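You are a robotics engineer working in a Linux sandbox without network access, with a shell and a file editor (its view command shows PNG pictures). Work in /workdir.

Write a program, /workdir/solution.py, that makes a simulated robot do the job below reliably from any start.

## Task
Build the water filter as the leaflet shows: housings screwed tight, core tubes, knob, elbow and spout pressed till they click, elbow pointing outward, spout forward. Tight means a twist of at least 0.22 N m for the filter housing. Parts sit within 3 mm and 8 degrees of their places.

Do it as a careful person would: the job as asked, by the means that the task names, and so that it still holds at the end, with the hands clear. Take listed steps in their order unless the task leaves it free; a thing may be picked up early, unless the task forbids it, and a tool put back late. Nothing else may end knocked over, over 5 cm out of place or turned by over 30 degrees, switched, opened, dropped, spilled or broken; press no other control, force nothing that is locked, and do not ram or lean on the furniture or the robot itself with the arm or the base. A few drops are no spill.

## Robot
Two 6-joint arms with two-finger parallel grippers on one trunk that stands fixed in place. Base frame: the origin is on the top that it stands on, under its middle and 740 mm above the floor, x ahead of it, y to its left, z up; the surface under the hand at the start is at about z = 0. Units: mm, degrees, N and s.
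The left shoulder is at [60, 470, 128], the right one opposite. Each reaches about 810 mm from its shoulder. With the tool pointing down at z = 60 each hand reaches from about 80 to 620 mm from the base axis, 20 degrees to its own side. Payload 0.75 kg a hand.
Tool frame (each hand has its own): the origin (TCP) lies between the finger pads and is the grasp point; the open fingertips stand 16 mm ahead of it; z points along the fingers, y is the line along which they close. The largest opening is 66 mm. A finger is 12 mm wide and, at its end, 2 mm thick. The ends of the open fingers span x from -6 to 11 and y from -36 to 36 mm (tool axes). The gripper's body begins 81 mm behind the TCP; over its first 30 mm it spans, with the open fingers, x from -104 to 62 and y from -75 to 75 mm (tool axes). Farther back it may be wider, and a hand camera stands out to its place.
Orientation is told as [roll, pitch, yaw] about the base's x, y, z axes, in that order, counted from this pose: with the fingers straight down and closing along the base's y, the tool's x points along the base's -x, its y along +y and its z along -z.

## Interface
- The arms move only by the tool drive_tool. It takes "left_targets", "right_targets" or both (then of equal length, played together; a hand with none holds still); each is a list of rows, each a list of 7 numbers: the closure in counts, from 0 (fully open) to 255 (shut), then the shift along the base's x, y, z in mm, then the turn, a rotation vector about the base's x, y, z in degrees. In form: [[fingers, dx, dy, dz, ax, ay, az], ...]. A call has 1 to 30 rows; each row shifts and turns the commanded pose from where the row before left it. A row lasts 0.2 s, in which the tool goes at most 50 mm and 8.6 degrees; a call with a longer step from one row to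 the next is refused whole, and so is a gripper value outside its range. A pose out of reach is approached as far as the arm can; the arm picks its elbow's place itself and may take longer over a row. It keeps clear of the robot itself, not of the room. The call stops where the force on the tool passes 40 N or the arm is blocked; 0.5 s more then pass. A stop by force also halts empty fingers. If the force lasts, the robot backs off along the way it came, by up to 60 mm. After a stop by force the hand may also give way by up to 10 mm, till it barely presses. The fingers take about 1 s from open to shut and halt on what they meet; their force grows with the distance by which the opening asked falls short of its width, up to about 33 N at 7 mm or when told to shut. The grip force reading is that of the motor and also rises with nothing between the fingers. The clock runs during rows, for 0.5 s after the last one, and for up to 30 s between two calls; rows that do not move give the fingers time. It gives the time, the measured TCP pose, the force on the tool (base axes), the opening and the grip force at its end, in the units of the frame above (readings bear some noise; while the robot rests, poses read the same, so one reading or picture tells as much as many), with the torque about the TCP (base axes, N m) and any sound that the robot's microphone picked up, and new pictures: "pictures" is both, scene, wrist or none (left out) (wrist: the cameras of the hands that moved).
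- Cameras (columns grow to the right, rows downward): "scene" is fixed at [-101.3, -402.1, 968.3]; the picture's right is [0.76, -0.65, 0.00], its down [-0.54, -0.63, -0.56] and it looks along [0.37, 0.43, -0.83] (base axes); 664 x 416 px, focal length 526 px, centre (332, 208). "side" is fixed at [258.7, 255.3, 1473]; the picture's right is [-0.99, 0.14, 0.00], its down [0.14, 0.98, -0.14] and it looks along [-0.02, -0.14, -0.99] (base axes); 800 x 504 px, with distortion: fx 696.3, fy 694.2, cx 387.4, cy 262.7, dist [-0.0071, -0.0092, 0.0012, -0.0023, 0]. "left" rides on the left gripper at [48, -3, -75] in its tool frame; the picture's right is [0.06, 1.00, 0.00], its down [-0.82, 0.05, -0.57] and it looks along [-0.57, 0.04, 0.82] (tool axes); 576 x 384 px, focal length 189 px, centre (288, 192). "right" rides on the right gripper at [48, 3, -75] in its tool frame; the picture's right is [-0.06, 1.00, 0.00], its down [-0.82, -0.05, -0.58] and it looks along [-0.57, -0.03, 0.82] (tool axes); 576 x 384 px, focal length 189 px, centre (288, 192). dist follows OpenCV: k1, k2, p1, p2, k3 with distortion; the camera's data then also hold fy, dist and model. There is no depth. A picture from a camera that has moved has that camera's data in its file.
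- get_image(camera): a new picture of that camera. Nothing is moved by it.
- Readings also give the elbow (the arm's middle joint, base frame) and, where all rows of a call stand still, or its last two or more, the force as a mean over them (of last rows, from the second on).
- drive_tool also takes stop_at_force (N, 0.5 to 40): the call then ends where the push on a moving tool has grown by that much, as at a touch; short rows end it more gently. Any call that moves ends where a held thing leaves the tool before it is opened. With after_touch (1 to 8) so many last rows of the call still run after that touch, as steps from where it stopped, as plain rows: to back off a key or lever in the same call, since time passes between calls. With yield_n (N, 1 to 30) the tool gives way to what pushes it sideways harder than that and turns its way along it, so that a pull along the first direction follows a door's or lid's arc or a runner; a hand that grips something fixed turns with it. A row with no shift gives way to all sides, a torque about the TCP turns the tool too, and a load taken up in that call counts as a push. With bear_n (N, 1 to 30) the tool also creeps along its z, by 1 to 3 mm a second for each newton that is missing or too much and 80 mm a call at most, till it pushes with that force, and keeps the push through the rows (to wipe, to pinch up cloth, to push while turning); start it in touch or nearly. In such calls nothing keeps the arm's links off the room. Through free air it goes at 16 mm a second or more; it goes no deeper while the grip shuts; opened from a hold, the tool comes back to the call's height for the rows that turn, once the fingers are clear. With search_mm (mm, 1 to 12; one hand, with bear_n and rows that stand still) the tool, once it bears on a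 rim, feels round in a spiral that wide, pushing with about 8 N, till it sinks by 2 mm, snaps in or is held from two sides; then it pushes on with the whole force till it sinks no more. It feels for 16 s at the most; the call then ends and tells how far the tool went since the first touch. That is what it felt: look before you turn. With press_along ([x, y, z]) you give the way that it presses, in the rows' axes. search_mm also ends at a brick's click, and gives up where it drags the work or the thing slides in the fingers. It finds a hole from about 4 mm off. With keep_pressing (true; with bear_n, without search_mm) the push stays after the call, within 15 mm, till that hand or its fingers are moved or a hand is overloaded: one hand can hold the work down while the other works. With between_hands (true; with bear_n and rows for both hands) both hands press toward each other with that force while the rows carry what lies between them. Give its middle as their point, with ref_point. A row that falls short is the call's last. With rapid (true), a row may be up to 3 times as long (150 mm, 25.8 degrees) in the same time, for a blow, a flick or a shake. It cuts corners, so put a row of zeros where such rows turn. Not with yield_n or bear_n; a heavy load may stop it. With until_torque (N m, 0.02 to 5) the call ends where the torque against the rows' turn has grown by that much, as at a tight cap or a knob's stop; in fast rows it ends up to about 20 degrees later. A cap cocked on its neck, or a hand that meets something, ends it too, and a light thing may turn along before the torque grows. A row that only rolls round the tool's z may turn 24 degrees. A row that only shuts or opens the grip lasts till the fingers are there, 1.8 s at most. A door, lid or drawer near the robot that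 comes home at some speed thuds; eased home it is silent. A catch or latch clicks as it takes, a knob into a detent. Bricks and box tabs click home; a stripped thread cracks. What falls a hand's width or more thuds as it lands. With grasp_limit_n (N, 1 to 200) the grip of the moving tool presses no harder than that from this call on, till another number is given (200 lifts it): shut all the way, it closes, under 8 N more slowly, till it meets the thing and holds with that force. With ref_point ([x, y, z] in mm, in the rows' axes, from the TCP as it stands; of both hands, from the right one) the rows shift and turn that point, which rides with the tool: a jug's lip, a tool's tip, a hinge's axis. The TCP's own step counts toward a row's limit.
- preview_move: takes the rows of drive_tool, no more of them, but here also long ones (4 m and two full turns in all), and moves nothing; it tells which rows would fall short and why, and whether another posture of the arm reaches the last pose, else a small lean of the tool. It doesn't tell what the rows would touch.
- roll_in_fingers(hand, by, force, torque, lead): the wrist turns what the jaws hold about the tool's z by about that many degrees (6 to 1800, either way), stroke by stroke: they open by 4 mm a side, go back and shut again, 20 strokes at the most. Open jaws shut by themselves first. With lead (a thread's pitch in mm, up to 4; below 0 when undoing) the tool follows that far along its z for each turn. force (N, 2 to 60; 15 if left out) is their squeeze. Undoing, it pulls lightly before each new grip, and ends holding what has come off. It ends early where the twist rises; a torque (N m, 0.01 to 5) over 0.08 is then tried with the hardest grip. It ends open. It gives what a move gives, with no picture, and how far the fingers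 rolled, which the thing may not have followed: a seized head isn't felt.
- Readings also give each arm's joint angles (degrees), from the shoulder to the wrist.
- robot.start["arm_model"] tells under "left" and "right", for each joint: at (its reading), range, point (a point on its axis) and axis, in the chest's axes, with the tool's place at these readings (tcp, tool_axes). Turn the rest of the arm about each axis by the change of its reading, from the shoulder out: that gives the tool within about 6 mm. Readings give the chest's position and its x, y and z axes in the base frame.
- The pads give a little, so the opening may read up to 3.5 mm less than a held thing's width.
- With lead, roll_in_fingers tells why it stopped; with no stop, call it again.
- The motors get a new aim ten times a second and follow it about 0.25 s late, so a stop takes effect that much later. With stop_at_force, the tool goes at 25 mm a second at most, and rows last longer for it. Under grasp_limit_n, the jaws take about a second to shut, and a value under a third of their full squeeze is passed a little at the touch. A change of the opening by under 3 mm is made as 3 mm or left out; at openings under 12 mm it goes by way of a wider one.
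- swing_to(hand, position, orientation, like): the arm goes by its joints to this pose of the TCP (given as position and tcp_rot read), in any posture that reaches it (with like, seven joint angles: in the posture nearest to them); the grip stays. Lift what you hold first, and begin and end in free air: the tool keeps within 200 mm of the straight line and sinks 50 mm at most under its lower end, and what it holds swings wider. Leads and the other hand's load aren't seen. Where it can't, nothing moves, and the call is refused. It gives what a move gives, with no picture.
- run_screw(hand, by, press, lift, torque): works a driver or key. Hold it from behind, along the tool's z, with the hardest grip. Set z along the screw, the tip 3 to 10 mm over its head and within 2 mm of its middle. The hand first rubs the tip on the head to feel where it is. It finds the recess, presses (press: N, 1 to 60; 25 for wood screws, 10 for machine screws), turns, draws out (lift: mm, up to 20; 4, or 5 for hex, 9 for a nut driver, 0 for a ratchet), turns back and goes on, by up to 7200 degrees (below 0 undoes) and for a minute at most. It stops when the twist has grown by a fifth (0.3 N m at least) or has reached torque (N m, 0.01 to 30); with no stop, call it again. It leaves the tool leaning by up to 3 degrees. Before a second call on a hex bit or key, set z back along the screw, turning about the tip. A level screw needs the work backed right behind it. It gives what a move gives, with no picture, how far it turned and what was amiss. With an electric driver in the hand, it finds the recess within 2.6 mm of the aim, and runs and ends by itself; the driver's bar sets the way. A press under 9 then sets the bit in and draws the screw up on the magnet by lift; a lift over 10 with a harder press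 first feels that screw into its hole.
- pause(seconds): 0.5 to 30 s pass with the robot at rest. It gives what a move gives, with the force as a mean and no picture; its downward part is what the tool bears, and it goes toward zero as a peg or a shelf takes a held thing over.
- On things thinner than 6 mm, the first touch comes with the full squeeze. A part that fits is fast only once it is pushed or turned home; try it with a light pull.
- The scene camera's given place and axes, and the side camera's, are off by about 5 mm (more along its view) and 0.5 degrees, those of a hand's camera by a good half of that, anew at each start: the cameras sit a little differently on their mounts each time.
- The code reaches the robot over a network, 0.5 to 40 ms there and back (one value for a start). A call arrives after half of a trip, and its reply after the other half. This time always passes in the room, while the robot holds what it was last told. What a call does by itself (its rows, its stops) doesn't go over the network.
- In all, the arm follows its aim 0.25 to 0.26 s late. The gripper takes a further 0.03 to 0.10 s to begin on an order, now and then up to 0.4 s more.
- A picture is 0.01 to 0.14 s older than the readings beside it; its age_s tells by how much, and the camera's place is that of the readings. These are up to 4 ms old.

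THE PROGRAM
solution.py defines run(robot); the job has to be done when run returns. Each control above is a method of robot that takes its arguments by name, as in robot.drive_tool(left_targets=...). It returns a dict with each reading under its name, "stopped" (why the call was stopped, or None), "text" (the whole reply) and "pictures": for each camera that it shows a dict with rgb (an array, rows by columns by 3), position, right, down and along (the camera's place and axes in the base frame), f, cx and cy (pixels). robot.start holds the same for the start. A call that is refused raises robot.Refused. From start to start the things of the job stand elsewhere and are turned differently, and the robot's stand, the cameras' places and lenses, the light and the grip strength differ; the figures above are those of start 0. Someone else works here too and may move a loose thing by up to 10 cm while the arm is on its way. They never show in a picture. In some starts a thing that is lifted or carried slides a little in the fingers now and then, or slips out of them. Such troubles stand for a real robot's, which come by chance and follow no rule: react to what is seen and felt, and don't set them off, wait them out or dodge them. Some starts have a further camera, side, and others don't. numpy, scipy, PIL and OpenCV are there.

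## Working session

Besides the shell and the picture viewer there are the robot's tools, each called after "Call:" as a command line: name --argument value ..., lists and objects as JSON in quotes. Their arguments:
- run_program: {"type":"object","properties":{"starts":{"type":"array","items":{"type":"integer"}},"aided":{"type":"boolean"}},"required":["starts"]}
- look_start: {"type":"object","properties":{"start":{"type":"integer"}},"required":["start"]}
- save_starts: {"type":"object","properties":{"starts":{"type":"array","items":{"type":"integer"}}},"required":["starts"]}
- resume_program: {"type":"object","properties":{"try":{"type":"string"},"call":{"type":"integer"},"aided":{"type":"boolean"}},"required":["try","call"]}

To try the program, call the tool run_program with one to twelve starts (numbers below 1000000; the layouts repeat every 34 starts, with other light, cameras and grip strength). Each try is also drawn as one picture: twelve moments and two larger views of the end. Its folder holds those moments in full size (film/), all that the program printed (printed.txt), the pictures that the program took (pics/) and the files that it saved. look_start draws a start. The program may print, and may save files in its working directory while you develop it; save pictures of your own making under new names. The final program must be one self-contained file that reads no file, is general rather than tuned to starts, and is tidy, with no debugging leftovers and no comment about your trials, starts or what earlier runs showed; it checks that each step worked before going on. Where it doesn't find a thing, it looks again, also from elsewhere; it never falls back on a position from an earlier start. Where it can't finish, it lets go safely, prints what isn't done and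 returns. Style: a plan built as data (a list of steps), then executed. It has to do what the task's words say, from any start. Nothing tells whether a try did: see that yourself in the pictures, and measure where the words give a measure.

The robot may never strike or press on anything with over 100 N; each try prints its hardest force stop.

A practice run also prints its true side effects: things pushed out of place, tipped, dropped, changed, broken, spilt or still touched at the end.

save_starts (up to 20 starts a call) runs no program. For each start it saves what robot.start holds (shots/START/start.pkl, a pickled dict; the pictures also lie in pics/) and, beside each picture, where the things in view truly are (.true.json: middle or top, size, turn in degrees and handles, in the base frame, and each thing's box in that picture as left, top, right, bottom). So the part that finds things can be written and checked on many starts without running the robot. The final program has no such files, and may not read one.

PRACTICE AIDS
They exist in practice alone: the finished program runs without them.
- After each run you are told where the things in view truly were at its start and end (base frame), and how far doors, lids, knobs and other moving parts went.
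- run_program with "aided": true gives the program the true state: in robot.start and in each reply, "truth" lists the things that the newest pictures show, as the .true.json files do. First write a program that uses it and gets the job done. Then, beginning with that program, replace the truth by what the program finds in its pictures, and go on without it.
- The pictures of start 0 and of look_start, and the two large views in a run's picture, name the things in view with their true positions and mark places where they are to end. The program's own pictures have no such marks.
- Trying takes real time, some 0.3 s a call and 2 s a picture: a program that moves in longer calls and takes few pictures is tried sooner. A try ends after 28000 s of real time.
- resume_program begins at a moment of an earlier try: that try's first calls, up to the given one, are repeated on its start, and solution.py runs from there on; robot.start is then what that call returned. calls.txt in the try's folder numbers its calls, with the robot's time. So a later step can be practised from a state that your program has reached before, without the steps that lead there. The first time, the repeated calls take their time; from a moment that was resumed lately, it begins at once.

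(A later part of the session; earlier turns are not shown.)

```bash
cd /workdir && cat src/job.py | sed -n 360,700p; cat src/steps.py
```

```text
        with a tube, which easily swings in the fingers. Returns the tool pose for height 0 with which it went in."""
        tip, floor, middle = arm.carried[:3, 3], max(step.rim - 6.5, step.free - 0.8), level
        for height in sorted({step.top, step.rim}, reverse=True):
            arm.follow(arm.line(at(0, 0, height + 3.5) @ level, 10), free=height == step.top)
            arm.settle(at(0, 0, height + 3) @ level, tip, across=0.7 if height == step.rim else 1.2, tries=4)
        height = floor + arm.sink(at(0, 0, floor) @ level, tip)
        caught = min(step.inside, max(step.free + 1, step.rim - 3))
        rubs = [(2.5, floor + 1.3 if step.fasten == "click" else caught), (4.5, caught)] if np.isfinite(step.inside) else [(2.0, caught)]
        rubs, dabs = (rubs[:not arm.grip.lying], DABS) if step.kind == "tube" else (rubs, ())
        for reach, above in rubs:
            if height > above:
                arm.rub(tip, reach)
                trace("rubbed", reach, difference(arm.T, level, tip))  # dbg
                height = floor + arm.sink(at(0, 0, floor) @ level, tip)
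        for reach, bearing in dabs:
            if height > caught:
                level = at(*reach * turn(EZ, heading(middle[:3, 1]) + bearing) @ EX) @ middle
                arm.follow(arm.line(at(0, 0, step.rim + 3.5) @ level, 10), free=False)
                arm.settle(at(0, 0, step.rim + 3) @ level, tip, across=0.7, tries=3)
                height = floor + arm.sink(at(0, 0, floor) @ level, tip)
                trace("dabbed", reach, bearing, difference(arm.T, middle, tip))  # dbg
        trace("enter", step.kind, difference(arm.T, level, tip))  # dbg
        if height > step.inside and step.fasten != "screw":
            raise Failure(f"the {step.kind} did not go into its place")
        if step.free < floor - 1:
            arm.follow(arm.line(at(0, 0, step.free) @ level, 8), free=False)
            if arm.sink(at(0, 0, step.free - 0.8) @ level, tip) > 4 and step.kind == "tube":
                raise Failure("the tube is stuck short of its seat")
        return level

    def press(self, arm, step, level, point, least, most):
        """Press a part down, harder whenever it does not move, until it clicks or should be home. Returns its height."""
        force, height = least, difference(arm.T, level, point)[2]
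        while force <= most and "snap" not in arm.heard and height > step.seat - (3.5 if step.fasten == "click" else 0):
            try:
                arm.push(at(0, 0, max(height - 1, step.seat - 1)) @ level, -force * EZ, point)
            except Interrupted:
                force = np.inf
            before, height = height, difference(arm.T, level, point)[2]
            trace("pressed", force, difference(arm.T, level, point), arm.reply[arm.hand + "_contact_force"], arm.heard)  # dbg
            force += 4 * (before - height < 1.2)
        if "snap" in arm.heard:
            self.fast.add(step.what)
        return height

    def press_held(self, arm, step, level):
        """Press the held part home, ever harder, as long as it stays upright over its place."""
        for least, most in ((6, 6), (10, 14), (18, 26)):
            height = self.press(arm, step, level, arm.carried[:3, 3], least, most)
            if step.what in self.fast:
                return
            if most > 6 or height > step.free + 1:
                arm.play([], picture=True, still=1)
                level = self.look_and_align(arm, step, pressed=True)
                off = difference(arm.T, level, arm.carried[:3, 3])
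                trace("unclicked", off)  # dbg
                if np.hypot(*off[:2]) > 2.5 or np.hypot(*off[3:5]) > 7 or off[2] > step.rim - 2:
                    raise Failure(f"the {step.kind} does not go on straight")
        if off[2] > step.free + 2.5:
            raise Failure(f"the {step.kind} does not go on")

    def hover(self, step, part, height, tools, opening, rise, price=0.0):
        """Bring a hand over a part that stands in its place at some height, for the easiest of some tool poses in its frame.
        Returns the arm, which pose it is, and where the hand's camera says that pose would be with the part at height 0."""
        part.T = self.base.T @ step.pose(height)
        costs = np.array([price + pose_costs(arm, part.T @ tools, opening, rise, self.standing([part]), presses=True) for arm in self.arms])
        if not np.isfinite(costs.min()):
            raise Failure(f"no hand can press the {step.kind}")
        arm, best = self.arms[costs.min(1).argmin()], costs.min(0).argmin()
        trace("hover", arm.hand, costs.min(), int(best))  # dbg
        arm.open_to(opening)
        self.go(arm, at(0, 0, rise) @ part.T @ tools[best], picture=True)
        seen = self.see_base(self.view(arm.hand, arm.reply))
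        place = at(*apply(seen, (*step.place, height)) - height * EZ) @ spun(heading(seen[:3, 0]) + step.pointing)
        return arm, best, place @ tools[best]

    def install(self, arm, step, again):
        """Put the held part in its place and let go of it. Returns a view of it there."""
        turning = self.fitting_turn(arm, step)
        if turning is None:
            raise Failure(f"the {step.kind} sits badly in the fingers")
        arm.shunned.append(self.base.T @ step.pose(step.free) @ turning @ inv(arm.carried))
        self.go(arm, self.base.T @ step.pose(step.top + 12) @ turning @ inv(arm.carried), picture=True)
        level = self.look_and_align(arm, step, pressed=again and step.kind == "tube")
        self.check_reach(arm, at(0, 0, step.free + 1.5) @ level)
        level = self.enter(arm, step, level)
        if step.fasten == "click" and ("snap" in arm.heard or not arm.part.kind.tall):
            self.press_held(arm, step, level)
        self.count_in(step, arm.part)
        self.let_go(arm)
        return self.view(arm.hand, arm.reply)

    def count_in(self, step, part):
        self.fitted[step.what], part.seat = part, step.pose(step.seat)
        part.T = self.base.T @ part.seat

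    def see_fitted(self, step, view):
        """How far a part is from its seat (a nudge in the base's axes), or None if the view does not show it there."""
        part = self.fitted[step.what]
        keep("fitted", self, view.arm, part=self.parts.index(part), step=step.what)  # dbg
        base, others = self.see_base(view), self.things([part])

        def tested(guess, tilt, doubt=0.0):
            hue = 0.55 if step.kind == "ring" else 0.25
            score, T = examine([view], part.moved(base @ guess), others, (1.5, 1.5, 3, tilt, tilt, 5), (5, 3, 2, 1.5), hue)
            return score - doubt, T

        tried = [tested(step.pose(height), 2) for height in np.arange(step.seat, min(step.rim + 1, step.seat + 30), 5)]
        if step.kind == "ring":
            tried += [tested(nudged(step.pose(step.rim - 6.5), np.r_[3 * way, 16 * np.cross(EZ, way)]), 5, 0.06) for way in TURNS[::3, :3, 0]]
        score, T = max(tried, key=lambda option: option[0])
        trace("FITTED", step.what, score, difference(inv(base) @ T, part.seat), np.array([s for s, _ in tried]))  # dbg
        if score > 0.4:
            return difference(inv(base) @ T, part.seat)
        sunk = step.seat + 2 * part.reach < step.rim
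        return np.zeros(6) if sunk and hue_miss([view], part.moved(base @ part.seat), others) < 0.45 else None

    def inspect(self, step, view=None):
        """The same, with further looks where a first view is lacking or does not tell."""
        off = self.see_fitted(step, view) if view else None
        point = apply(self.base.T, (*step.place, 0))[:2]
        for look in CHECK_LOOKS:
            if off is None:
                for view in self.look_at(self.nearest_arm(point), point, *look):
                    off = self.see_fitted(step, view)
        return off

    def square(self, step):
        """Pinch the bend of the spout that is loose on its port, which turns it just the right way;
        once it has clicked, it can't be turned."""
        tools = np.array([hand_pose((BEND_AHEAD, 0, BEND.height), facing, tilt) @ at(-PAD_X, 0, BEND.depth - FINGERTIP)
                          for facing in (0, 180) for tilt in BEND.tilts])
        arm, _, level = self.hover(step, self.fitted[step.what], step.free, tools, FULL_OPENING, 40)
        arm.follow(arm.line(at(0, 0, step.free) @ level, 8))
        arm.settle(at(0, 0, step.free) @ level)
        arm.fingers(0)
        pinched = abs(arm.width - BEND.width) < 2.5
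        trace("squared", arm.width, difference(arm.T, level), arm.reply[arm.hand + "_contact_force"], arm.reply[arm.hand + "_wrist_torque"])  # dbg
        arm.fingers(FULL_OPENING / 2)
        arm.follow(arm.line(at(0, 0, step.free + 40) @ level, 10))
        keep("squared", self, arm, part=self.parts.index(self.fitted[step.what]), step=step.what, pic=arm.play([], True, 1))  # dbg
        if not pinched:
            self.fitted.pop(step.what).seat = None
            raise Failure("the spout does not point the right way")

    def tamp(self, step, height, tilt):
        """Press a part that stands in its place at some height home with the fingertips: across the way
        that they were set before, and one on the side that is tilted up. Returns a view of it."""
        part = self.fitted[step.what]
        thumbs = Grasps(part.kind, [part.kind.thumb])
        tools = thumbs.tools.reshape(-1, 4, 4)
        spans = (step.pose(0) @ tools)[:, :3, 1]
        price = thumbs.cost.ravel() + 0.4 * np.abs(spans @ tilt) + sum(8 * (spans @ span) ** 4 for span in self.spans[-3:])
        arm, best, level = self.hover(step, part, height, tools, part.kind.thumb.width, 16, price)
        level = at(0, 0, -THUMB_GAP) @ level
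        self.spans.append(spans[best])
        arm.follow(arm.line(at(0, 0, height + 5) @ level, 10))
        arm.settle(at(0, 0, height + 4) @ level, FINGERTIPS, across=0.8, tries=3)
        arm.heard = ""
        arm.sink(at(0, 0, step.seat - 1) @ level, FINGERTIPS)
        self.press(arm, step, level, FINGERTIPS, 6, 30 if step.fasten == "click" else 10)
        trace("tamped", step.what, difference(arm.T, level, FINGERTIPS))  # dbg
        arm.relax()
        arm.follow(arm.line(at(0, 0, max(height, step.rim) + 30) @ level, 10), picture=True, free=False)
        return self.view(arm.hand, arm.reply)

    def screw(self, step):
        """Turn a housing down its thread, stroke by stroke, until it is tight. Returns a view of it."""
        part, options = self.fitted[step.what], []
        tools = self.base.T @ step.pose(SCREW_GRIP) @ TURNS @ pose(TOOL_DOWN)
        for arm in self.arms:
            costs = pose_costs(arm, tools, FULL_OPENING, 30, self.standing([part]), presses=True)
            rolls = arm.kin.inverse(tools)[:, 5]
            options.append((np.minimum(costs, 50)[np.abs(rolls) < STROKE / 2].mean(), np.abs(rolls + STROKE / 2).argmin(), arm))
        _, first, arm = min(options, key=lambda option: option[0])
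        trace("screw", arm.hand, [round(o[0], 2) for o in options], arm.kin.inverse(tools[first]))  # dbg
        arm.open_to(FULL_OPENING)
        self.go(arm, at(0, 0, 36) @ tools[first], picture=True)
        seen = self.see_base(self.view(arm.hand, arm.reply))
        goal, turned = pose(tools[first][:3, :3], apply(seen, (*step.place, SCREW_GRIP))), 0.0
        arm.follow(arm.line(goal, 10))
        while step.what not in self.fast:
            if turned > MOST_TURN:
                raise Failure("the housing does not get tight")
            arm.follow(between(arm, arm.q, arm.kin.inverse(goal)))
            if arm.settle(goal, across=0.9, tries=3) > 5:
                raise Failure("something keeps the fingers from the housing")
            arm.fingers(0)
            if abs(arm.width - 2 * part.solids[-1].radius + 2) > 3:
                raise Failure("the fingers missed the housing")
            arm.push(arm.T, -5 * EZ, rows=2)
            if turned > LATE_TURN and arm.twist() < 0.15:
                arm.rub(np.array([0, 0, SCREW_GRIP - step.rim]), 4.0)
            turned = self.stroke(arm, step, turned)
            arm.relax()
            arm.fingers(FULL_OPENING)
        arm.follow(arm.line(at(0, 0, 45) @ arm.T, 12), picture=True)
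        return self.view(arm.hand, arm.reply)

    def stroke(self, arm, step, before):
        """Turn the gripped housing on: freely at first, then in ever smaller steps. Returns its whole turn so far."""
        start, turned = arm.q[5], before
        if turned < RUN_DOWN - 20:
            arm.roll(min(STROKE, RUN_DOWN - turned), 8, until_torque=0.3)
        while True:
            turned, twist = before + arm.q[5] - start, arm.twist()
            trace("roll", turned, twist, arm.width, arm.reply[arm.hand + "_contact_force"])  # dbg
            if twist > (TIGHT if turned > NEARLY_DOWN else MOST_TWIST):
                self.fast.add(step.what)
            if step.what in self.fast or turned > before + STROKE - 6:
                return turned
            if arm.roll(10 if twist < 0.18 else 3.5, 3):
                raise Interrupted(arm.reply["stopped"])

    def secure(self, step, view):
        """See that a part is in its place, and screw or press it home where that is still to do."""
        soft, self.spans = step.kind == "ring", []
        for attempt in range(6):
            off = self.inspect(step, view)
            laid = step.fasten == "lay" and off is not None
            if step.what in self.fast or laid and off[2] < 2.8 + 2 * (attempt and not soft) and (attempt or np.hypot(*off[:2]) < 2.6):
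                return
            if off is None and (attempt > 1 or not soft):
                self.trace_missing(step)
                if step.what in self.fast:
                    return
            height = step.free if off is None else step.seat + max(off[2], 0)
            if laid and attempt > (3 if soft else 1) and height > step.rim - 10:
                part = self.fitted.pop(step.what)
                part.T, part.seat = at(0, 0, 3) @ self.base.T @ nudged(part.seat, off), None
                break
            if KINDS[step.kind].tall:
                self.square(step)
            view = self.screw(step) if step.fasten == "screw" else self.tamp(step, height, np.zeros(3) if off is None else off[3:])
        raise Failure(f"the {step.kind} does not go home")

    def trace_missing(self, step):
        """Look for a part that does not show in its place, and fail if it turns up elsewhere."""
        part = self.fitted.pop(step.what)
        self.parts.remove(part)
        found = self.search_near(part.kind, part.T[:3, 3]) or self.search_table(part.kind)
        if found and np.linalg.norm((found.middle - part.middle)[:2]) > 6:
            raise Failure(f"the {step.kind} is not in its place")
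        self.parts = [other for other in self.parts if other is not found] + [part]
        self.count_in(step, part)
        if step.fasten == "lay":
            self.fast.add(step.what)
            print(f"The {step.what} does not show clearly in its place, but it is nowhere else.")

    def find_strays(self, step):
        """Look for the parts that went astray. Returns whether one of them turns out to be in the step's place."""
        place = apply(self.base.T, (*step.place, 0))
        while self.last_seen:
            kind, point = self.last_seen.pop()
            if not self.search_near(kind, point) and kind.name == step.kind and np.linalg.norm((point - place)[:2]) < 60:
                self.parts.append(Part(kind))
                self.count_in(step, self.parts[-1])
                if self.inspect(step) is not None:
                    return True
                self.parts.remove(self.fitted.pop(step.what))
        return False

    def fetch(self, step):
        """Get a part into a hand that can bring it to its place. Returns the arm, or None if the part is in its place."""
        for _ in range(8):
            if self.find_strays(step):
                return None
            transfer = self.look_for(KINDS[step.kind]) and self.choose(step)
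            if transfer and self.take(transfer):
                if transfer.stopover is None:
                    return transfer.arm
                self.put_down(transfer.arm, transfer.stopover)
        raise Failure(f"the {step.kind} could not be taken")

    def raise_clear(self, arm, step):
        """After a trouble, note what a hand has lost or has to leave in its place, and raise the hand clear."""
        arm.relax()
        tip = apply(arm.T, arm.carried[:3, 3] if arm.part else FINGERTIPS)
        away = np.linalg.norm(tip[:2] - apply(self.base.T, (*step.place, 0))[:2])
        if arm.part and "snap" in arm.heard and away < 8:
            self.fast.add(step.what)
        if arm.part and (step.what in self.fast or not self.holds(arm)):
            part, arm.part = arm.part, None
            if away < 8 or step.what in self.fast:
                self.count_in(step, part)
            else:
                self.lose(part, tip)
        if not arm.part and arm.closure == 255:
            arm.fingers(arm.width + 10)
        rise = max(step.top + 12 - tip[2], 10 if arm.part else 30) if away < 40 else 30
        if arm.T[2, 3] < 280:
            arm.follow(arm.line(at(0, 0, rise) @ arm.T, 10), free=False)

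    def perform(self, step):
        """Do one step, with fresh tries after a trouble."""
        for attempt in range(TRIES):
            try:
                for arm in self.busy():
                    arm.resync()
                view, holder = None, next((arm for arm in self.arms if arm.part), None)
                if holder and (attempt % 2 == 0 or holder.sureness < 0.18 or self.fitting_turn(holder, step) is None):
                    self.put_aside(holder)
                    holder = None
                if step.what not in self.fitted:
                    arm = holder or self.fetch(step)
                    view = arm and self.install(arm, step, again=arm is holder)
                self.secure(step, view)
                for arm in self.arms:
                    arm.shunned = []
                return
            except (Failure, Interrupted, self.robot.Refused) as trouble:
                reason = str(trouble)
                trace("TROUBLE", step.what, trouble); print("TROUBLE", _T["n"], step.what, str(trouble)[:70])  # dbg
                for arm in self.busy():
                    with suppress(Interrupted, self.robot.Refused):
                        self.raise_clear(arm, step)
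        raise Failure(reason)

    def leave(self):
        """Put down what is held and draw the hands back."""
        for arm in self.busy():
            for _ in range(3):
                with suppress(Failure, Interrupted, self.robot.Refused):
                    if arm.part and self.holds(arm):
                        self.put_aside(arm)
                    arm.part = None
                    self.park([arm])


# ---------------------------------------------------------------- the plan

CARTRIDGES = {"sediment": "white cartridge", "carbon": "black cartridge", "mineral": "green cartridge"}

PLAN = [
    *[Step(f"{name} seal ring", "ring", boss, BOSS_TOP, 43.5, BASE_TOP) for name, boss in BOSSES.items()],
    *[Step(f"{name} core tube", "tube", boss, BOSS_TOP, 31, BASE_TOP, "click") for name, boss in BOSSES.items()],
    *[Step(f"{name} cartridge", CARTRIDGES[name], boss, TUBE_TOP, BOSS_TOP, BOSS_TOP) for name, boss in BOSSES.items()],
    *[Step(f"{name} top disc", "disc", boss, TUBE_TOP, 115, 115) for name, boss in BOSSES.items()],
    *[Step(f"{name} housing", "housing", boss, BOSS_TOP, 41.2, 33.5, "screw", over=TUBE_TOP) for name, boss in BOSSES.items()],
    Step("inlet strainer", "strainer", INLET, PORT_TOP, 51.5, BASE_TOP),
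    Step("check valve", "valve", OUTLET, PORT_TOP, 51.5, BASE_TOP),
    Step("knob", "knob", PIN, PIN_TOP, 32.5, BASE_TOP, "click"),
    Step("elbow", "elbow", INLET, PORT_TOP, 51.5, 49.5, "click", pointing=180.0),
    Step("spout", "spout", OUTLET, PORT_TOP, 51.5, 49.5, "click", pointing=-90.0),
]


def run(robot):
    job, to_do = Job(robot), list(PLAN)
    try:
        views = job.survey()
        job.find_furniture(views)
        job.find_parts(views, [step.kind for step in PLAN])
        while to_do:
            if job.skipping(to_do): continue  # dbg
            job.perform(to_do[0])
            to_do.pop(0)
    except (Failure, Interrupted, robot.Refused) as trouble:
        print(f"Stopped: {trouble}. Not done: {', '.join(step.what for step in to_do)}.")
    finally:
        job.leave()
```

```bash
cd /workdir && cat > lint.py <<'EOF'
import ast,sys,re,collections
src=open('solution.py').read(); tree=ast.parse(src)
names=collections.Counter()
for n in ast.walk(tree):
    if isinstance(n,ast.Name) and isinstance(n.ctx,ast.Load): names[n.id]+=1
    if isinstance(n,ast.Attribute) and isinstance(n.ctx,ast.Load): names[n.attr]+=1
for n in ast.walk(tree):
    if isinstance(n,(ast.FunctionDef,ast.ClassDef)) and not names[n.name] and not n.name.startswith('__'): print('unused def',n.name,n.lineno)
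for n in tree.body:
    if isinstance(n,ast.Assign):
        for t in ast.walk(n):
            if isinstance(t,ast.Name) and isinstance(t.ctx,ast.Store) and not names[t.id]: print('unused global',t.id,n.lineno)
    if isinstance(n,(ast.Import,ast.ImportFrom)):
        for a in n.names:
            if not names[a.asname or a.name]: print('unused import',a.name)
for n in ast.walk(tree):
    if isinstance(n,ast.Attribute) and isinstance(n.ctx,ast.Store) and not names[n.attr]: print('unused attr',n.attr,n.lineno)
for f in ast.walk(tree):
    if isinstance(f,ast.FunctionDef):
        loads={n.id for n in ast.walk(f) if isinstance(n,ast.Name) and isinstance(n.ctx,ast.Load)}
        aug={n.target.id for n in ast.walk(f) if isinstance(n,ast.AugAssign) and isinstance(n.target,ast.Name)}
        for n in ast.walk(f):
            if isinstance(n,ast.Name) and isinstance(n.ctx,ast.Store) and n.id not in loads and n.id!='_' and n.id not in aug: print('unused local',f.name,n.id,n.lineno)
        for a in f.args.args:
            if a.arg not in loads and a.arg!='self': print('unused arg',f.name,a.arg,f.lineno)
import builtins
defined={n.name for n in ast.walk(tree) if isinstance(n,(ast.FunctionDef,ast.ClassDef))}|{n.id for n in ast.walk(tree) if isinstance(n,ast.Name) and isinstance(n.ctx,ast.Store)}|{a.arg for n in ast.walk(tree) if isinstance(n,ast.arguments) for a in n.args+n.kwonlyargs+[x for x in (n.vararg,n.kwarg) if x]}|set(dir(builtins))|{a.asname or a.name for n in tree.body if isinstance(n,(ast.Import,ast.ImportFrom)) for a in n.names}|{n.name for n in ast.walk(tree) if isinstance(n,ast.ExceptHandler)}
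for n in ast.walk(tree):
    if isinstance(n,ast.Name) and isinstance(n.ctx,ast.Load) and n.id not in defined: print('UNDEFINED',n.id,n.lineno)
L=[len(l) for l in src.splitlines()]
print('lines',len(L),'>120:',sum(l>120 for l in L),'>130:',sum(l>130 for l in L),'>140:',sum(l>140 for l in L),'max',max(L))
for i,l in enumerate(src.splitlines(),1):
    if re.search(r'\b(dbg|trace\(|keep\(|truth|open\(|pickle|print\(|start \d|trial)',l): print(i,l[:150])
EOF
python lint.py; sed -n 341,428p solution.py
```

```text
unused def wrap 63
unused def run 2497
unused def on_plane 523
unused attr limits 104
unused local route lack 1146
unused local fit_mount information 1214
unused arg outline eye 228
unused arg gap within 1333
unused local survey likeness 1575
unused local find_furniture score 1612
lines 2509 >120: 80 >130: 27 >140: 4 max 146
2398             print(f"The {step.what} does not show clearly in its place, but it is nowhere else.")
2507         print(f"Stopped: {trouble}. Not done: {', '.join(step.what for step in to_do)}.")
        solids += [Tube(23.25, BASE_TOP, BOSS_TOP, WHITE, 19.45, at(x, y), inside=(0.5,) * 3, side=(1.8, 1.75, 1.7)),
                   Tube(11.1, BASE_TOP, BOSS_TOP, GREY, 5.3, at(x, y), side=(0.45,) * 3),
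                   Tube(19.45, BASE_TOP, BASE_TOP + 0.2, BLACK, 0, at(x, y), edges=False)]
    for x, y in (INLET, OUTLET):
        solids += [Tube(13.3, BASE_TOP, PORT_TOP, GREY, 8.4, at(x, y)),
                   Tube(8.4, BASE_TOP, BASE_TOP + 0.2, BLACK, 0, at(x, y), edges=False)]
    for x, colour in ((0.0, BLACK), (85.0, GREEN)):
        solids.append(Box((x - 31.8, -49.6, BASE_TOP), (x + 31.8, -27.8, BASE_TOP + 0.1), colour))
    return solids + [Tube(3, BASE_TOP, PIN_TOP, GREY, 0, at(*PIN), edges=False)]


def rack_solids():
    solids = [Box((-80.3, -139.8, 0), (80.3, 139.8, RACK_TOP), WOOD),
              Tube(12.7, RACK_TOP, 17, WOOD, 0, at(*RACK_PEG))]
    for x, y, z in RACK_RINGS:
        solids += [Box((x - 33, y + d - 3, RACK_TOP), (x + 33, y + d + 3, z), WOOD) for d in (-12, 12)]
    return solids + [Tube(11.8, RACK_TOP, 26, WOOD, 6.4, at(x, y)) for x, y, _ in RACK_TUBES]


def leaflet_solids():
    return [Box((0, -215, -4), (305, 215, 0), WHITE, pose(turn(EY, -58), (0, 0, 5))),
            Box((10, -215, 0), (170, 215, 4), WHITE, edges=False)]


def behind_leaflet(T):
    """The room under a leaflet that stands at a pose, and the wall that it stands before."""
    return [Body("leaflet's back", [Box((0, -215, -150), (305, 215, 0), WHITE, leaflet_solids()[0].frame)], T),
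            Body("wall", [Box((215, -900, 0), (400, 900, 900), WHITE)], at(*T[:2, 3]))]


def cartridge_solids(colour):
    return [Tube(18.3, 0, 70, colour, 5.8)] + [Tube(18.5, z, z + 3.5, GREY, 18.3) for z in (2.5, 64)]


def spout_solids():
    bends = [(0, 0, 18), (0, 0, 96), (3, 0, 106.5), (10.5, 0, 114), (21, 0, 117), (32, 0, 117), (42, 0, 113), (46, 0, 103), (46, 0, 96)]
    return [Tube(17.5, 0, 18, CHROME)] + [rod(a, b, 4.5, CHROME) for a, b in zip(bends, bends[1:])]


def lying(length, radius):
    return pose(turn(EY, 90), (-length / 2, 0, radius))


def upturned(length):
    return pose(turn(EX, 180), (0, 0, length))


def spout_lying(side):
    return pose(turn(EY, 97) @ turn(EZ, 90 * side), (-55, 0, 18.5))


@dataclass
class Grip:
    """A pinch across a part's axis. Tilts are those of the fingers from that axis; depth is how far the tips overlap."""
    height: float
    width: float
    depth: float
    tilts: tuple
    cost: float = 0.0
    aside: float = 0.0
    lying: bool = False


@dataclass
class Kind:
    """A sort of part: its shape about its own z, how it may rest on a top, how it is held, and where fingertips press it.
    A tall one's turn does not show from close by. Guards are room that the hand leaves free, lest it turn the part.
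    A part with a lid at some height looks much the same end for end."""
    name: str
    solids: list
    rests: list
    grips: list
    thumb: Grip = None
    round: bool = True
    stands: bool = True
    tall: bool = False
    lid: float = 0.0
    guards: list = field(default_factory=list)
    grasps: object = field(default=None, repr=False)


UPRIGHT, THUMB_GAP = np.eye(4), 4.0
STEEP, ACROSS = (0, 10, -10, 20, -20, 30, -30, 40, -40, 50, -50), (30, -30, 45, -45, 60, -60, 75, -75, 90, -90)


def across(height, width, depth, cost, tilts=ACROSS):
    return Grip(height, width, depth, tilts, cost, lying=True)
```

```bash
cd /workdir && cat src/place.py
```

```text
# ---------------------------------------------------------------- the work place

BASE_LOOKS = [(0, 40, 210, 0), (50, 90, 180, 15), (90, 10, 210, -10), (0, -20, 230, -15),
              (-50, 100, 180, 20), (-90, 10, 210, -10), (0, 160, 180, 30)]
TABLE_LOOKS = [((300, 430), -80, 0, 240, -8), ((400, 290), -50, 20, 230, 0), ((130, 220), 0, 0, 230, -8), ((420, 130), 30, 20, 230, 0)]
SEARCH_ORDER = ("ring", "tube", "housing", "green cartridge", "black cartridge", "white cartridge",
                "disc", "valve", "strainer", "knob", "elbow", "spout")
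OUTER_LOOK = ((300, 600), 60, 20, 230, 0)
SIGHT = turn(EY, -10) @ EZ


class Failure(Exception):
    """A step did not work out."""


class Workplace:
    """What is known of the table and of the cameras that look at it."""

    def __init__(self, robot):
        self.robot = robot
        self.arms = [Arm(robot, hand) for hand in HANDS]
        self.fixtures = robot_fixtures(self.arms)
        self.base, self.rack = Body("base", base_solids()), Body("rack", rack_solids())
        self.leaflet = Body("leaflet", leaflet_solids())
        self.parts, self.doubted, self.surroundings = [], [], []
        self.white, self.chance = {}, np.random.default_rng(0)

    def things(self, without=()):
        """All that stands on the table."""
        known = [self.base, self.rack, self.leaflet, *self.parts]
        held = [arm.part for arm in self.arms]
        return [body for body in known if body.T is not None and body not in without and body not in held]

    def standing(self, without=()):
        """All that a hand has to keep clear of, but for the other arm."""
        return self.things(without) + self.fixtures + self.surroundings

    def obstacles(self, arm):
        return self.standing() + [other.body() for other in self.arms if other is not arm]

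    def parking(self, arm):
        return hand_pose((290, arm.kin.shoulder[1] + 30 * arm.side, 290))

    def busy(self):
        """The arms that are not parked."""
        return [arm for arm in self.arms if arm.part or np.linalg.norm(arm.T[:3, 3] - self.parking(arm)[:3, 3]) > 40]

    def park(self, arms):
        for arm in self.busy():
            if arm in arms:
                arm.follow(route(arm, self.parking(arm), self.obstacles(arm)))

    def nearest_arm(self, point):
        """The arm that gets most easily to a point."""
        return min(self.arms, key=lambda arm: abs(np.linalg.norm(point[:2] - arm.kin.shoulder[:2]) - 330))

    def go(self, arm, goal, picture=False):
        """Move an arm through free air, with the other one out of its way."""
        self.park([other for other in self.arms if other is not arm])
        arm.follow(route(arm, goal, self.obstacles(arm)), picture)

    def view(self, camera, reply):
        """A picture with its true camera pose. The robot is blanked out, unless a held part may be in front of it."""
        arm = next((arm for arm in self.arms if arm.hand == camera), None)
        view = View(reply["pictures"][camera], arm and arm.T @ arm.mount, self.white.get(camera, (100, 100, 100)))
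        if not (arm and arm.part):
            hide_bodies(view, self.fixtures + [other.body() for other in self.arms if other is not arm])
        if arm:
            hide_fingers(view, arm.T, arm.width)
            view.arm, view.readings = arm, arm.q - arm.offset
        return view

    def look_at(self, arm, point, bearing, back, height, tilt):
        """A hand camera's view of a point, from a bearing that is counted from the way the arm reaches there."""
        shoulder = arm.kin.shoulder[:2]
        facing = (turn(EZ, heading(point - shoulder) + bearing * arm.side) @ EX)[:2]
        place = np.clip(point - back * facing, (120, -600), (450, 600))
        for radius in sorted(range(200, 520, 20), key=lambda r: abs(r - np.linalg.norm(place - shoulder))):
            p = shoulder + radius * unit(place - shoulder)
            goal = hand_pose((*p, height), heading(place + 120 * facing - p), tilt)
            q = arm.kin.inverse(goal)
            if (arm.allows(q) and q[2] > 35 and self_clearance(arm, goal[None], q[None])[0] > 15
                    and clearances(self.fixtures, goal[None], hand_spheres(FULL_OPENING), arm).min() > 20):
                arm.open_to(0 if arm.part else FULL_OPENING)
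                self.go(arm, goal, picture=True)
                return [self.view(arm.hand, arm.reply)]
        return []

    def close_looks(self, point, distance, count):
        """Some views of a point, each from a new side, with the fingers out of the line of sight."""
        turned = np.array([hand_pose((0, 0, 0), facing, tilt) for facing in range(0, 360, 20) for tilt in (-30, -15, 0, 12, 24, 36)])
        goals, sights = at(*point) @ turned @ at(*-distance * SIGHT - self.arms[0].mount[:3, 3]), turned[:, :3, :3] @ SIGHT
        costs = np.array([np.where(clearances(self.standing(), goals, hand_spheres(FULL_OPENING), arm).min(1) > 15,
                                   pose_costs(arm, goals, FULL_OPENING, 0, self.standing()), np.inf) for arm in self.arms])
        for _ in range(count if np.isfinite(costs.min()) else 0):
            side, best = np.unravel_index(costs.argmin(), costs.shape)
            arm = self.arms[side]
            arm.open_to(FULL_OPENING)
            self.go(arm, goals[best], picture=True)
            yield self.view(arm.hand, arm.reply)
            costs += 6 * np.exp(18 * (sights @ sights[best] - 1)) + 2 * np.maximum(goals[:, :3, 1] @ goals[best, :3, 1], 0) ** 4
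            costs[1 - side] += 2

    def fixed_views(self):
        views = []
        for camera in ("scene", "side"):
            if camera in self.robot.start["pictures"]:
                view = self.view(camera, self.robot.get_image(camera=camera))
                view.balance(table_colour([view]))
                views.append(view)
        return views

    def survey(self):
        for arm in self.arms:
            arm.swing(self.parking(arm))
        fixed = self.fixed_views()
        likeness, self.base.T = candidates(Overhead(fixed, step=5), self.base.moved(np.eye(4)), range(0, 360, 5), 1)[0]
        trace("base", likeness, self.base.T[:3, 3], heading(self.base.T[:3, 0]))  # dbg
        views, of_base = list(fixed), []
        for arm in self.arms:
            own = []
            for point, *look in [OUTER_LOOK] * int(arm.side > 0) + TABLE_LOOKS:
                own += self.look_at(arm, np.array(point) * (1, arm.side), *look)
            for look in BASE_LOOKS:
                of_base += self.look_at(arm, self.base.T[:2, 3], *look)
            own += [view for view in of_base if view.arm is arm]
            self.white[arm.hand] = table_colour(own)
            for view in own:
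                view.balance(self.white[arm.hand])
            arm.mount = fit_mount(own, arm.mount, arm.width)
            views += own
        sightings = []
        for view in of_base:
            arm = view.arm
            view.T = arm.kin.forward(view.readings + arm.offset) @ arm.mount
            T, agreed, count = locate(view, self.base, [], 30 if sum(s[0] is arm for s in sightings) < 3 else 12)
            trace("sighting", arm.hand, int(agreed), count, difference(T, self.base.T))  # dbg
            if count > 100 and agreed > 0.62 * count:
                sightings.append((arm, view.readings, inv(view.T) @ T))
                self.base.T = calibrate(self.arms, self.base, sightings)
        for view in views[len(fixed):]:
            view.T = view.arm.kin.forward(view.readings + view.arm.offset) @ view.arm.mount
        for view in fixed:
            T = fit([view], self.base, [], (5, 5, 8, 0.5, 0.5, 0.5), widths=(7, 5, 3, 2, 1.5),
                    place=lambda x: view.T @ inv(nudged(view.T, x)) @ self.base.T)[0]
            view.T = self.base.T @ inv(T) @ view.T
        return views

    def find_furniture(self, views):
        """Find the rack and the leaflet."""
        overhead = Overhead(views, step=5)
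        overhead.explain([self.base])
        guesses = candidates(overhead, self.rack.moved(np.eye(4)), range(0, 180, 5), 2)
        tried = [examine(views, self.rack.moved(T @ spun(half)), [self.base], (8, 8, 0.5, 0.2, 0.2, 3), (7, 4, 2.5, 2))
                 for _, T in guesses for half in (0, 180)]
        score, self.rack.T = max(tried, key=lambda found: found[0])
        guess = self.leaflet.moved(at(545, 80))
        poses = spread(guess.T, range(-90, 91, 6), range(-300, 301, 8), range(-10, 11, 5))
        guess.T = sweep(views[:2] + nearest_views(views[2:], guess, 3), guess, [], poses)
        self.leaflet.T = examine(views, guess, [], (8, 8, 0.5, 0.2, 0.5, 3))[1]
        trace("rack", score, self.rack.T[:3, 3], heading(self.rack.T[:3, 0]), "leaflet", self.leaflet.T[:3, 3])  # dbg

    def move(self, body, T):
        """Note a new pose of the base or the rack, and of the parts that it bears."""
        for part in self.parts:
            borne = body.solids[0].gap(apply(inv(body.T), [(*part.middle[:2], 4)]))[0] < 0
            if part.seat is not None and body is self.base:
                part.T = T @ part.seat
            elif borne and part in self.things():
                part.T = T @ inv(body.T) @ part.T
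        body.T = T

    def find_again(self, arm, body):
        """Look for the base or the rack round the place where it stood."""
        views = [view for look in BASE_LOOKS[:3] for view in self.look_at(arm, body.T[:2, 3], *look[:2], 240, look[3])]
        shifts, seated = np.arange(-112, 113, 4.0), [part for part in self.parts if part.seat is not None and body is self.base]
        guess = sweep(views[:2], body, seated, spread(body.T, shifts, shifts, np.arange(-30, 31, 2.0)))
        seated = [part.moved(guess @ part.seat) for part in seated]
        score, T = examine(views, body.moved(guess), seated, (5, 5, 0.5, 0.2, 0.2, 3), (7, 4, 2.5, 2))
        trace("again", body.name, score, difference(T, body.T))  # dbg
        if score > 0.35:
            self.move(body, at(*T[:2, 3]) @ spun(heading(T[:3, 0])))

    def level(self, point):
        """Height of the top that lies under a point."""
        for body, top in ((self.base, BASE_TOP), (self.rack, RACK_TOP)):
            if body.solids[0].gap(apply(inv(body.T), [(point[0], point[1], top - 3)]))[0] < 0:
                return top
        return 0.0

    def remote(self, point):
        """Whether a point is far from the arms or the leaflet, among the things round the work, or hard by an edge of the furniture."""
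        far = min(np.linalg.norm(point - arm.kin.shoulder) for arm in self.arms) > 640 or abs(point[1] - self.leaflet.T[1, 3]) > 540
        low = np.array([(point[0], point[1], 5.0)])
        hemmed = self.level(point) == 0 and min(body.gap(low)[0] for body in (self.base, self.rack, self.leaflet)) < 16
        return far or hemmed or self.surroundings[0].gap(low)[0] < 1

    def credit(self, views, part):
        """How far to believe in a seeming part: less in a remote place, near one that could not be taken, or if it is a mere edge."""
        doubted = any(other.kind is part.kind and np.linalg.norm(other.middle - part.middle) < 200 for other in self.doubted)
        credit = 0.6 if doubted or self.remote(part.middle) else 1.0
        if part.name == "tube" and abs(part.T[2, 2]) < 0.7:
            credit *= np.clip(ridge_share(views, part) / 0.35, 0.4, 1)
        return credit

    def racked(self, kind):
        """Where the rack holds parts of a kind."""
        return [self.rack.T @ at(*place) for place in RACK_PLACES.get(kind.name, [])]

    def resting(self, overhead, kind, rest, wanted):
        """Where parts of a kind seem to rest in some way, each with its likeness. Any straight edge looks like a tube."""
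        upright, count = abs(rest[2, 2]) > 0.9, wanted + (55 if kind.name == "tube" else 8)
        turns = [0] if upright and (kind.round or kind.tall) else ALL_TURNS
        part = Body(kind.name, kind.solids[:1] if upright and kind.tall else kind.solids, rest)
        return [(likeness, at(0, 0, self.level(apply(T, part.centre))) @ T)
                for likeness, T in candidates(overhead, part, turns, count) if likeness > 0.25]

    def bends(self, views, kind, T, others, reach=0.0):
        """For turns all round, how well some views bear out the bend of a spout that stands within reach of T, and its pose."""
        bend, others = Body(kind.name, kind.solids[2:]), others + [Body(kind.name, kind.solids[:2], T)]
        guesses, shifts = [T @ spun(yaw) for yaw in range(0, 360, 10)], np.arange(-reach, reach + 0.1, 1.5)
        if reach:
            guesses = [sweep(views, bend.moved(guess), others, spread(guess, shifts, shifts, (-3, 0, 3))) for guess in guesses]
        return [examine(views, bend.moved(guess), others, (2, 2, 0.5, 0.2, 0.2, 6)) for guess in guesses]

    def weigh_standing(self, views, kind, guess):
        """How well some views bear out a standing spout, by its stem and then by its bend, and its pose."""
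        stem, shifts = Body(kind.name, kind.solids[:2], guess), np.arange(-6, 6.1, 1.5)
        near = nearest_views(views, stem, 4)
        if near:
            stem.T = sweep(near, stem, self.things(), spread(guess, shifts, shifts))
        score, T = examine(near, stem, self.things(), (4, 4, 0.7, 0.3, 0.3, 0.02))
        if score < 0.4:
            return score / 2, T
        above, turned = max(self.bends(views, kind, T, self.things()), key=lambda option: option[0])
        return (score + above) / 2, at(*T[:2, 3], guess[2, 3]) @ spun(heading(turned[:3, 0]))

    def weigh(self, views, kind, likeness, guess):
        """How well some views bear out a guessed part, and its refined pose."""
        if is_shiny(kind.solids[0]):
            if guess[2, 2] > 0.9:
                score, T = self.weigh_standing(views, kind, guess)
            else:
                score, T = examine(views, Part(kind, guess), self.things(), (6, 6, 0.7, 0.5, 0.5, 8))
            return score + 0.8 * np.clip(likeness - 0.55, -0.1, 0.15), T
        tried = [examine(views, Part(kind, guess), self.things())]
        if not kind.round and 0.18 < tried[0][0] < 0.6:
            tried += [examine(views, Part(kind, guess @ spun(yaw)), self.things()) for yaw in range(30, 360, 30)]
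        if kind.lid and tried[0][0] > 0.18:
            shifts = (0, -7, 7) if abs(guess[2, 2]) < 0.9 else (0,)
            guesses = [tried[0][1] @ end @ at(0, 0, shift) for end in (UPRIGHT, upturned(kind.lid)) for shift in shifts]
            tried += [examine(views, Part(kind, other), self.things()) for other in guesses[1:]]
        return max(tried, key=lambda option: option[0])

    def leaning(self, views, kind, flat):
        """The same for a part that may lean on something, from its pose as if it did not."""
        part, tried = Part(kind, flat), []
        for way, lean in itertools.product(TURNS[::3, :3, 0], (15, 35)):
            guess = nudged(flat, np.r_[0, 0, 0, lean * way], part.centre)
            guess = at(0, 0, lowest(part, flat) - lowest(part, guess)) @ guess
            tried.append(examine(views, part.moved(guess), self.things(), (5, 5, 3, 8, 8, 6), (6, 4, 2.5, 2)))
        score, T = max(tried, key=lambda option: option[0])
        trace("leaning", score, T[:3, 2:].T.ravel())  # dbg
        return score - 0.1, at(0, 0, max(-lowest(part, T), 0)) @ T

    def best_apart(self, kind, tried, least):
        """The best of some scored poses, as parts that are not in each other's way or in that of known ones."""
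        found = []
        for score, T in sorted(tried, key=lambda option: -option[0]):
            part = Part(kind, T)
            rivals = [other for other in self.parts if other in self.things()] + [other for _, other in found]
            if score > least and not any(overlap(part, rival) for rival in rivals):
                found.append((score, part))
        return found

    def discover(self, overhead, kind, wanted, least=0.38, fallen=False):
        """Add up to so many parts of a kind, from those that the views show and that are not yet known."""
        tried = []

        def note(score, T):
            tried.append((score * self.credit(overhead.views, Part(kind, T)), T))

        def enough(score):
            return len(self.best_apart(kind, tried, score)) >= wanted

        for rest in [None] + kind.rests:
            guesses = [(0.55, T) for T in self.racked(kind)] if rest is None else self.resting(overhead, kind, rest, wanted)
            for likeness, guess in guesses:
                if not enough(0.62):
                    score, T = self.weigh(overhead.views, kind, likeness, guess)
                    note(score * (1.35 if rest is None and kind.round else 1), T)
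            if enough(0.38 if rest is None and not fallen else 0.62):
                break
        for score, part in self.best_apart(kind, tried, 0.15)[:2] if fallen else ():
            if score < 0.72 and not (kind.tall and part.T[2, 2] > 0.9):
                note(*self.leaning(overhead.views, kind, part.T))
        found = self.best_apart(kind, tried, least)
        trace("discover", kind.name, [(round(float(a), 2), *p.middle.round().astype(int).tolist()) for a, p in found[:5]], np.sort([a for a, _ in tried])[::-1][:8])  # dbg
        parts = [part for _, part in found[:wanted]]
        self.parts += parts
        overhead.explain(parts)
        return parts

    def find_parts(self, views, needed):
        overhead = Overhead(views)
        overhead.explain(self.things() + self.fixtures)
        self.surroundings = [Surroundings(overhead), *behind_leaflet(self.leaflet.T)]
        overhead.explain_surroundings()
        for name in SEARCH_ORDER:
            if is_shiny(KINDS[name].solids[0]):
                self.follow_up(overhead, KINDS[name])
            else:
                self.discover(overhead, KINDS[name], needed.count(name))

    def see_turn(self, part):
        """The pose of the standing spout, with the turn that its bend shows from above; None if that does not show."""
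        views = []
        for view in self.close_looks(apply(part.T, (15, 0, 115)), 175, 3):
            views.append(view)
            keep("turn", self, view.arm, part=self.parts.index(part))  # dbg
            tried = self.bends(views, part.kind, part.T, self.things([part]), 6.0)
            score, T = max(tried, key=lambda option: option[0])
            rival = max(other for other, U in tried if angle(U[:3, 0], T[:3, 0]) > 30)
            trace("see_turn", score, rival, wrap(heading(T[:3, 0]) - heading(part.T[:3, 0])), difference(T, part.T, (20, 0, 110))[:3])  # dbg
            if score > (max(0.35, rival + 0.05) if angle(T[:3, 0], part.T[:3, 0]) < 30 else max(0.42, rival + 0.14)):
                return at(*part.T[:3, 3]) @ spun(heading(T[:3, 0]))
        return None

    def search_near(self, kind, point):
        """Look for a part within about a hand's length of a point."""
        views = []
        for view in self.close_looks(point[:2], 270, 5):
            views.append(view)
            keep("near", self, view.arm, kind=kind.name, point=point)  # dbg
            if len(views) > 1:
                overhead = Overhead(views, (point[:2] - 200, point[:2] + 200))
                overhead.explain(self.things() + self.fixtures)
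                for part in self.discover(overhead, kind, 1, 0.55 if len(views) < 4 else 0.42, fallen=True):
                    return part
        return None

    def follow_up(self, overhead, kind):
        """Look closely at the places where distant views show even faint signs of a part, and round its place in the rack."""
        guesses = self.discover(overhead, kind, 3, 0.2)
        self.parts = [part for part in self.parts if part not in guesses]
        points = [guess.middle for guess in guesses] + [T[:3, 3] for T in self.racked(kind)[-1:]]
        return next(filter(None, (self.search_near(kind, point) for point in points)), None)

    def search_table(self, kind):
        """Look for a part all over the table, and first for those that are no longer where they were."""
        views = []
        for arm in self.arms:
            for point, *look in [OUTER_LOOK] * int(arm.side > 0) + TABLE_LOOKS:
                views += self.look_at(arm, np.array(point) * (1, arm.side) + self.chance.uniform(-40, 40, 2), *look)
            views += self.look_at(arm, self.base.T[:2, 3], *BASE_LOOKS[0])
        self.park(self.arms)
        overhead = Overhead(self.fixed_views() + views)
        for part in [part for part in self.parts if part.seat is None and part in self.things()]:
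            if examine(overhead.views, part, self.things([part]))[0] < 0.22:
                self.parts.remove(part)
                self.search_near(part.kind, part.middle)
        overhead.explain(self.things() + self.fixtures)
        overhead.explain_surroundings()
        return self.follow_up(overhead, kind)
```

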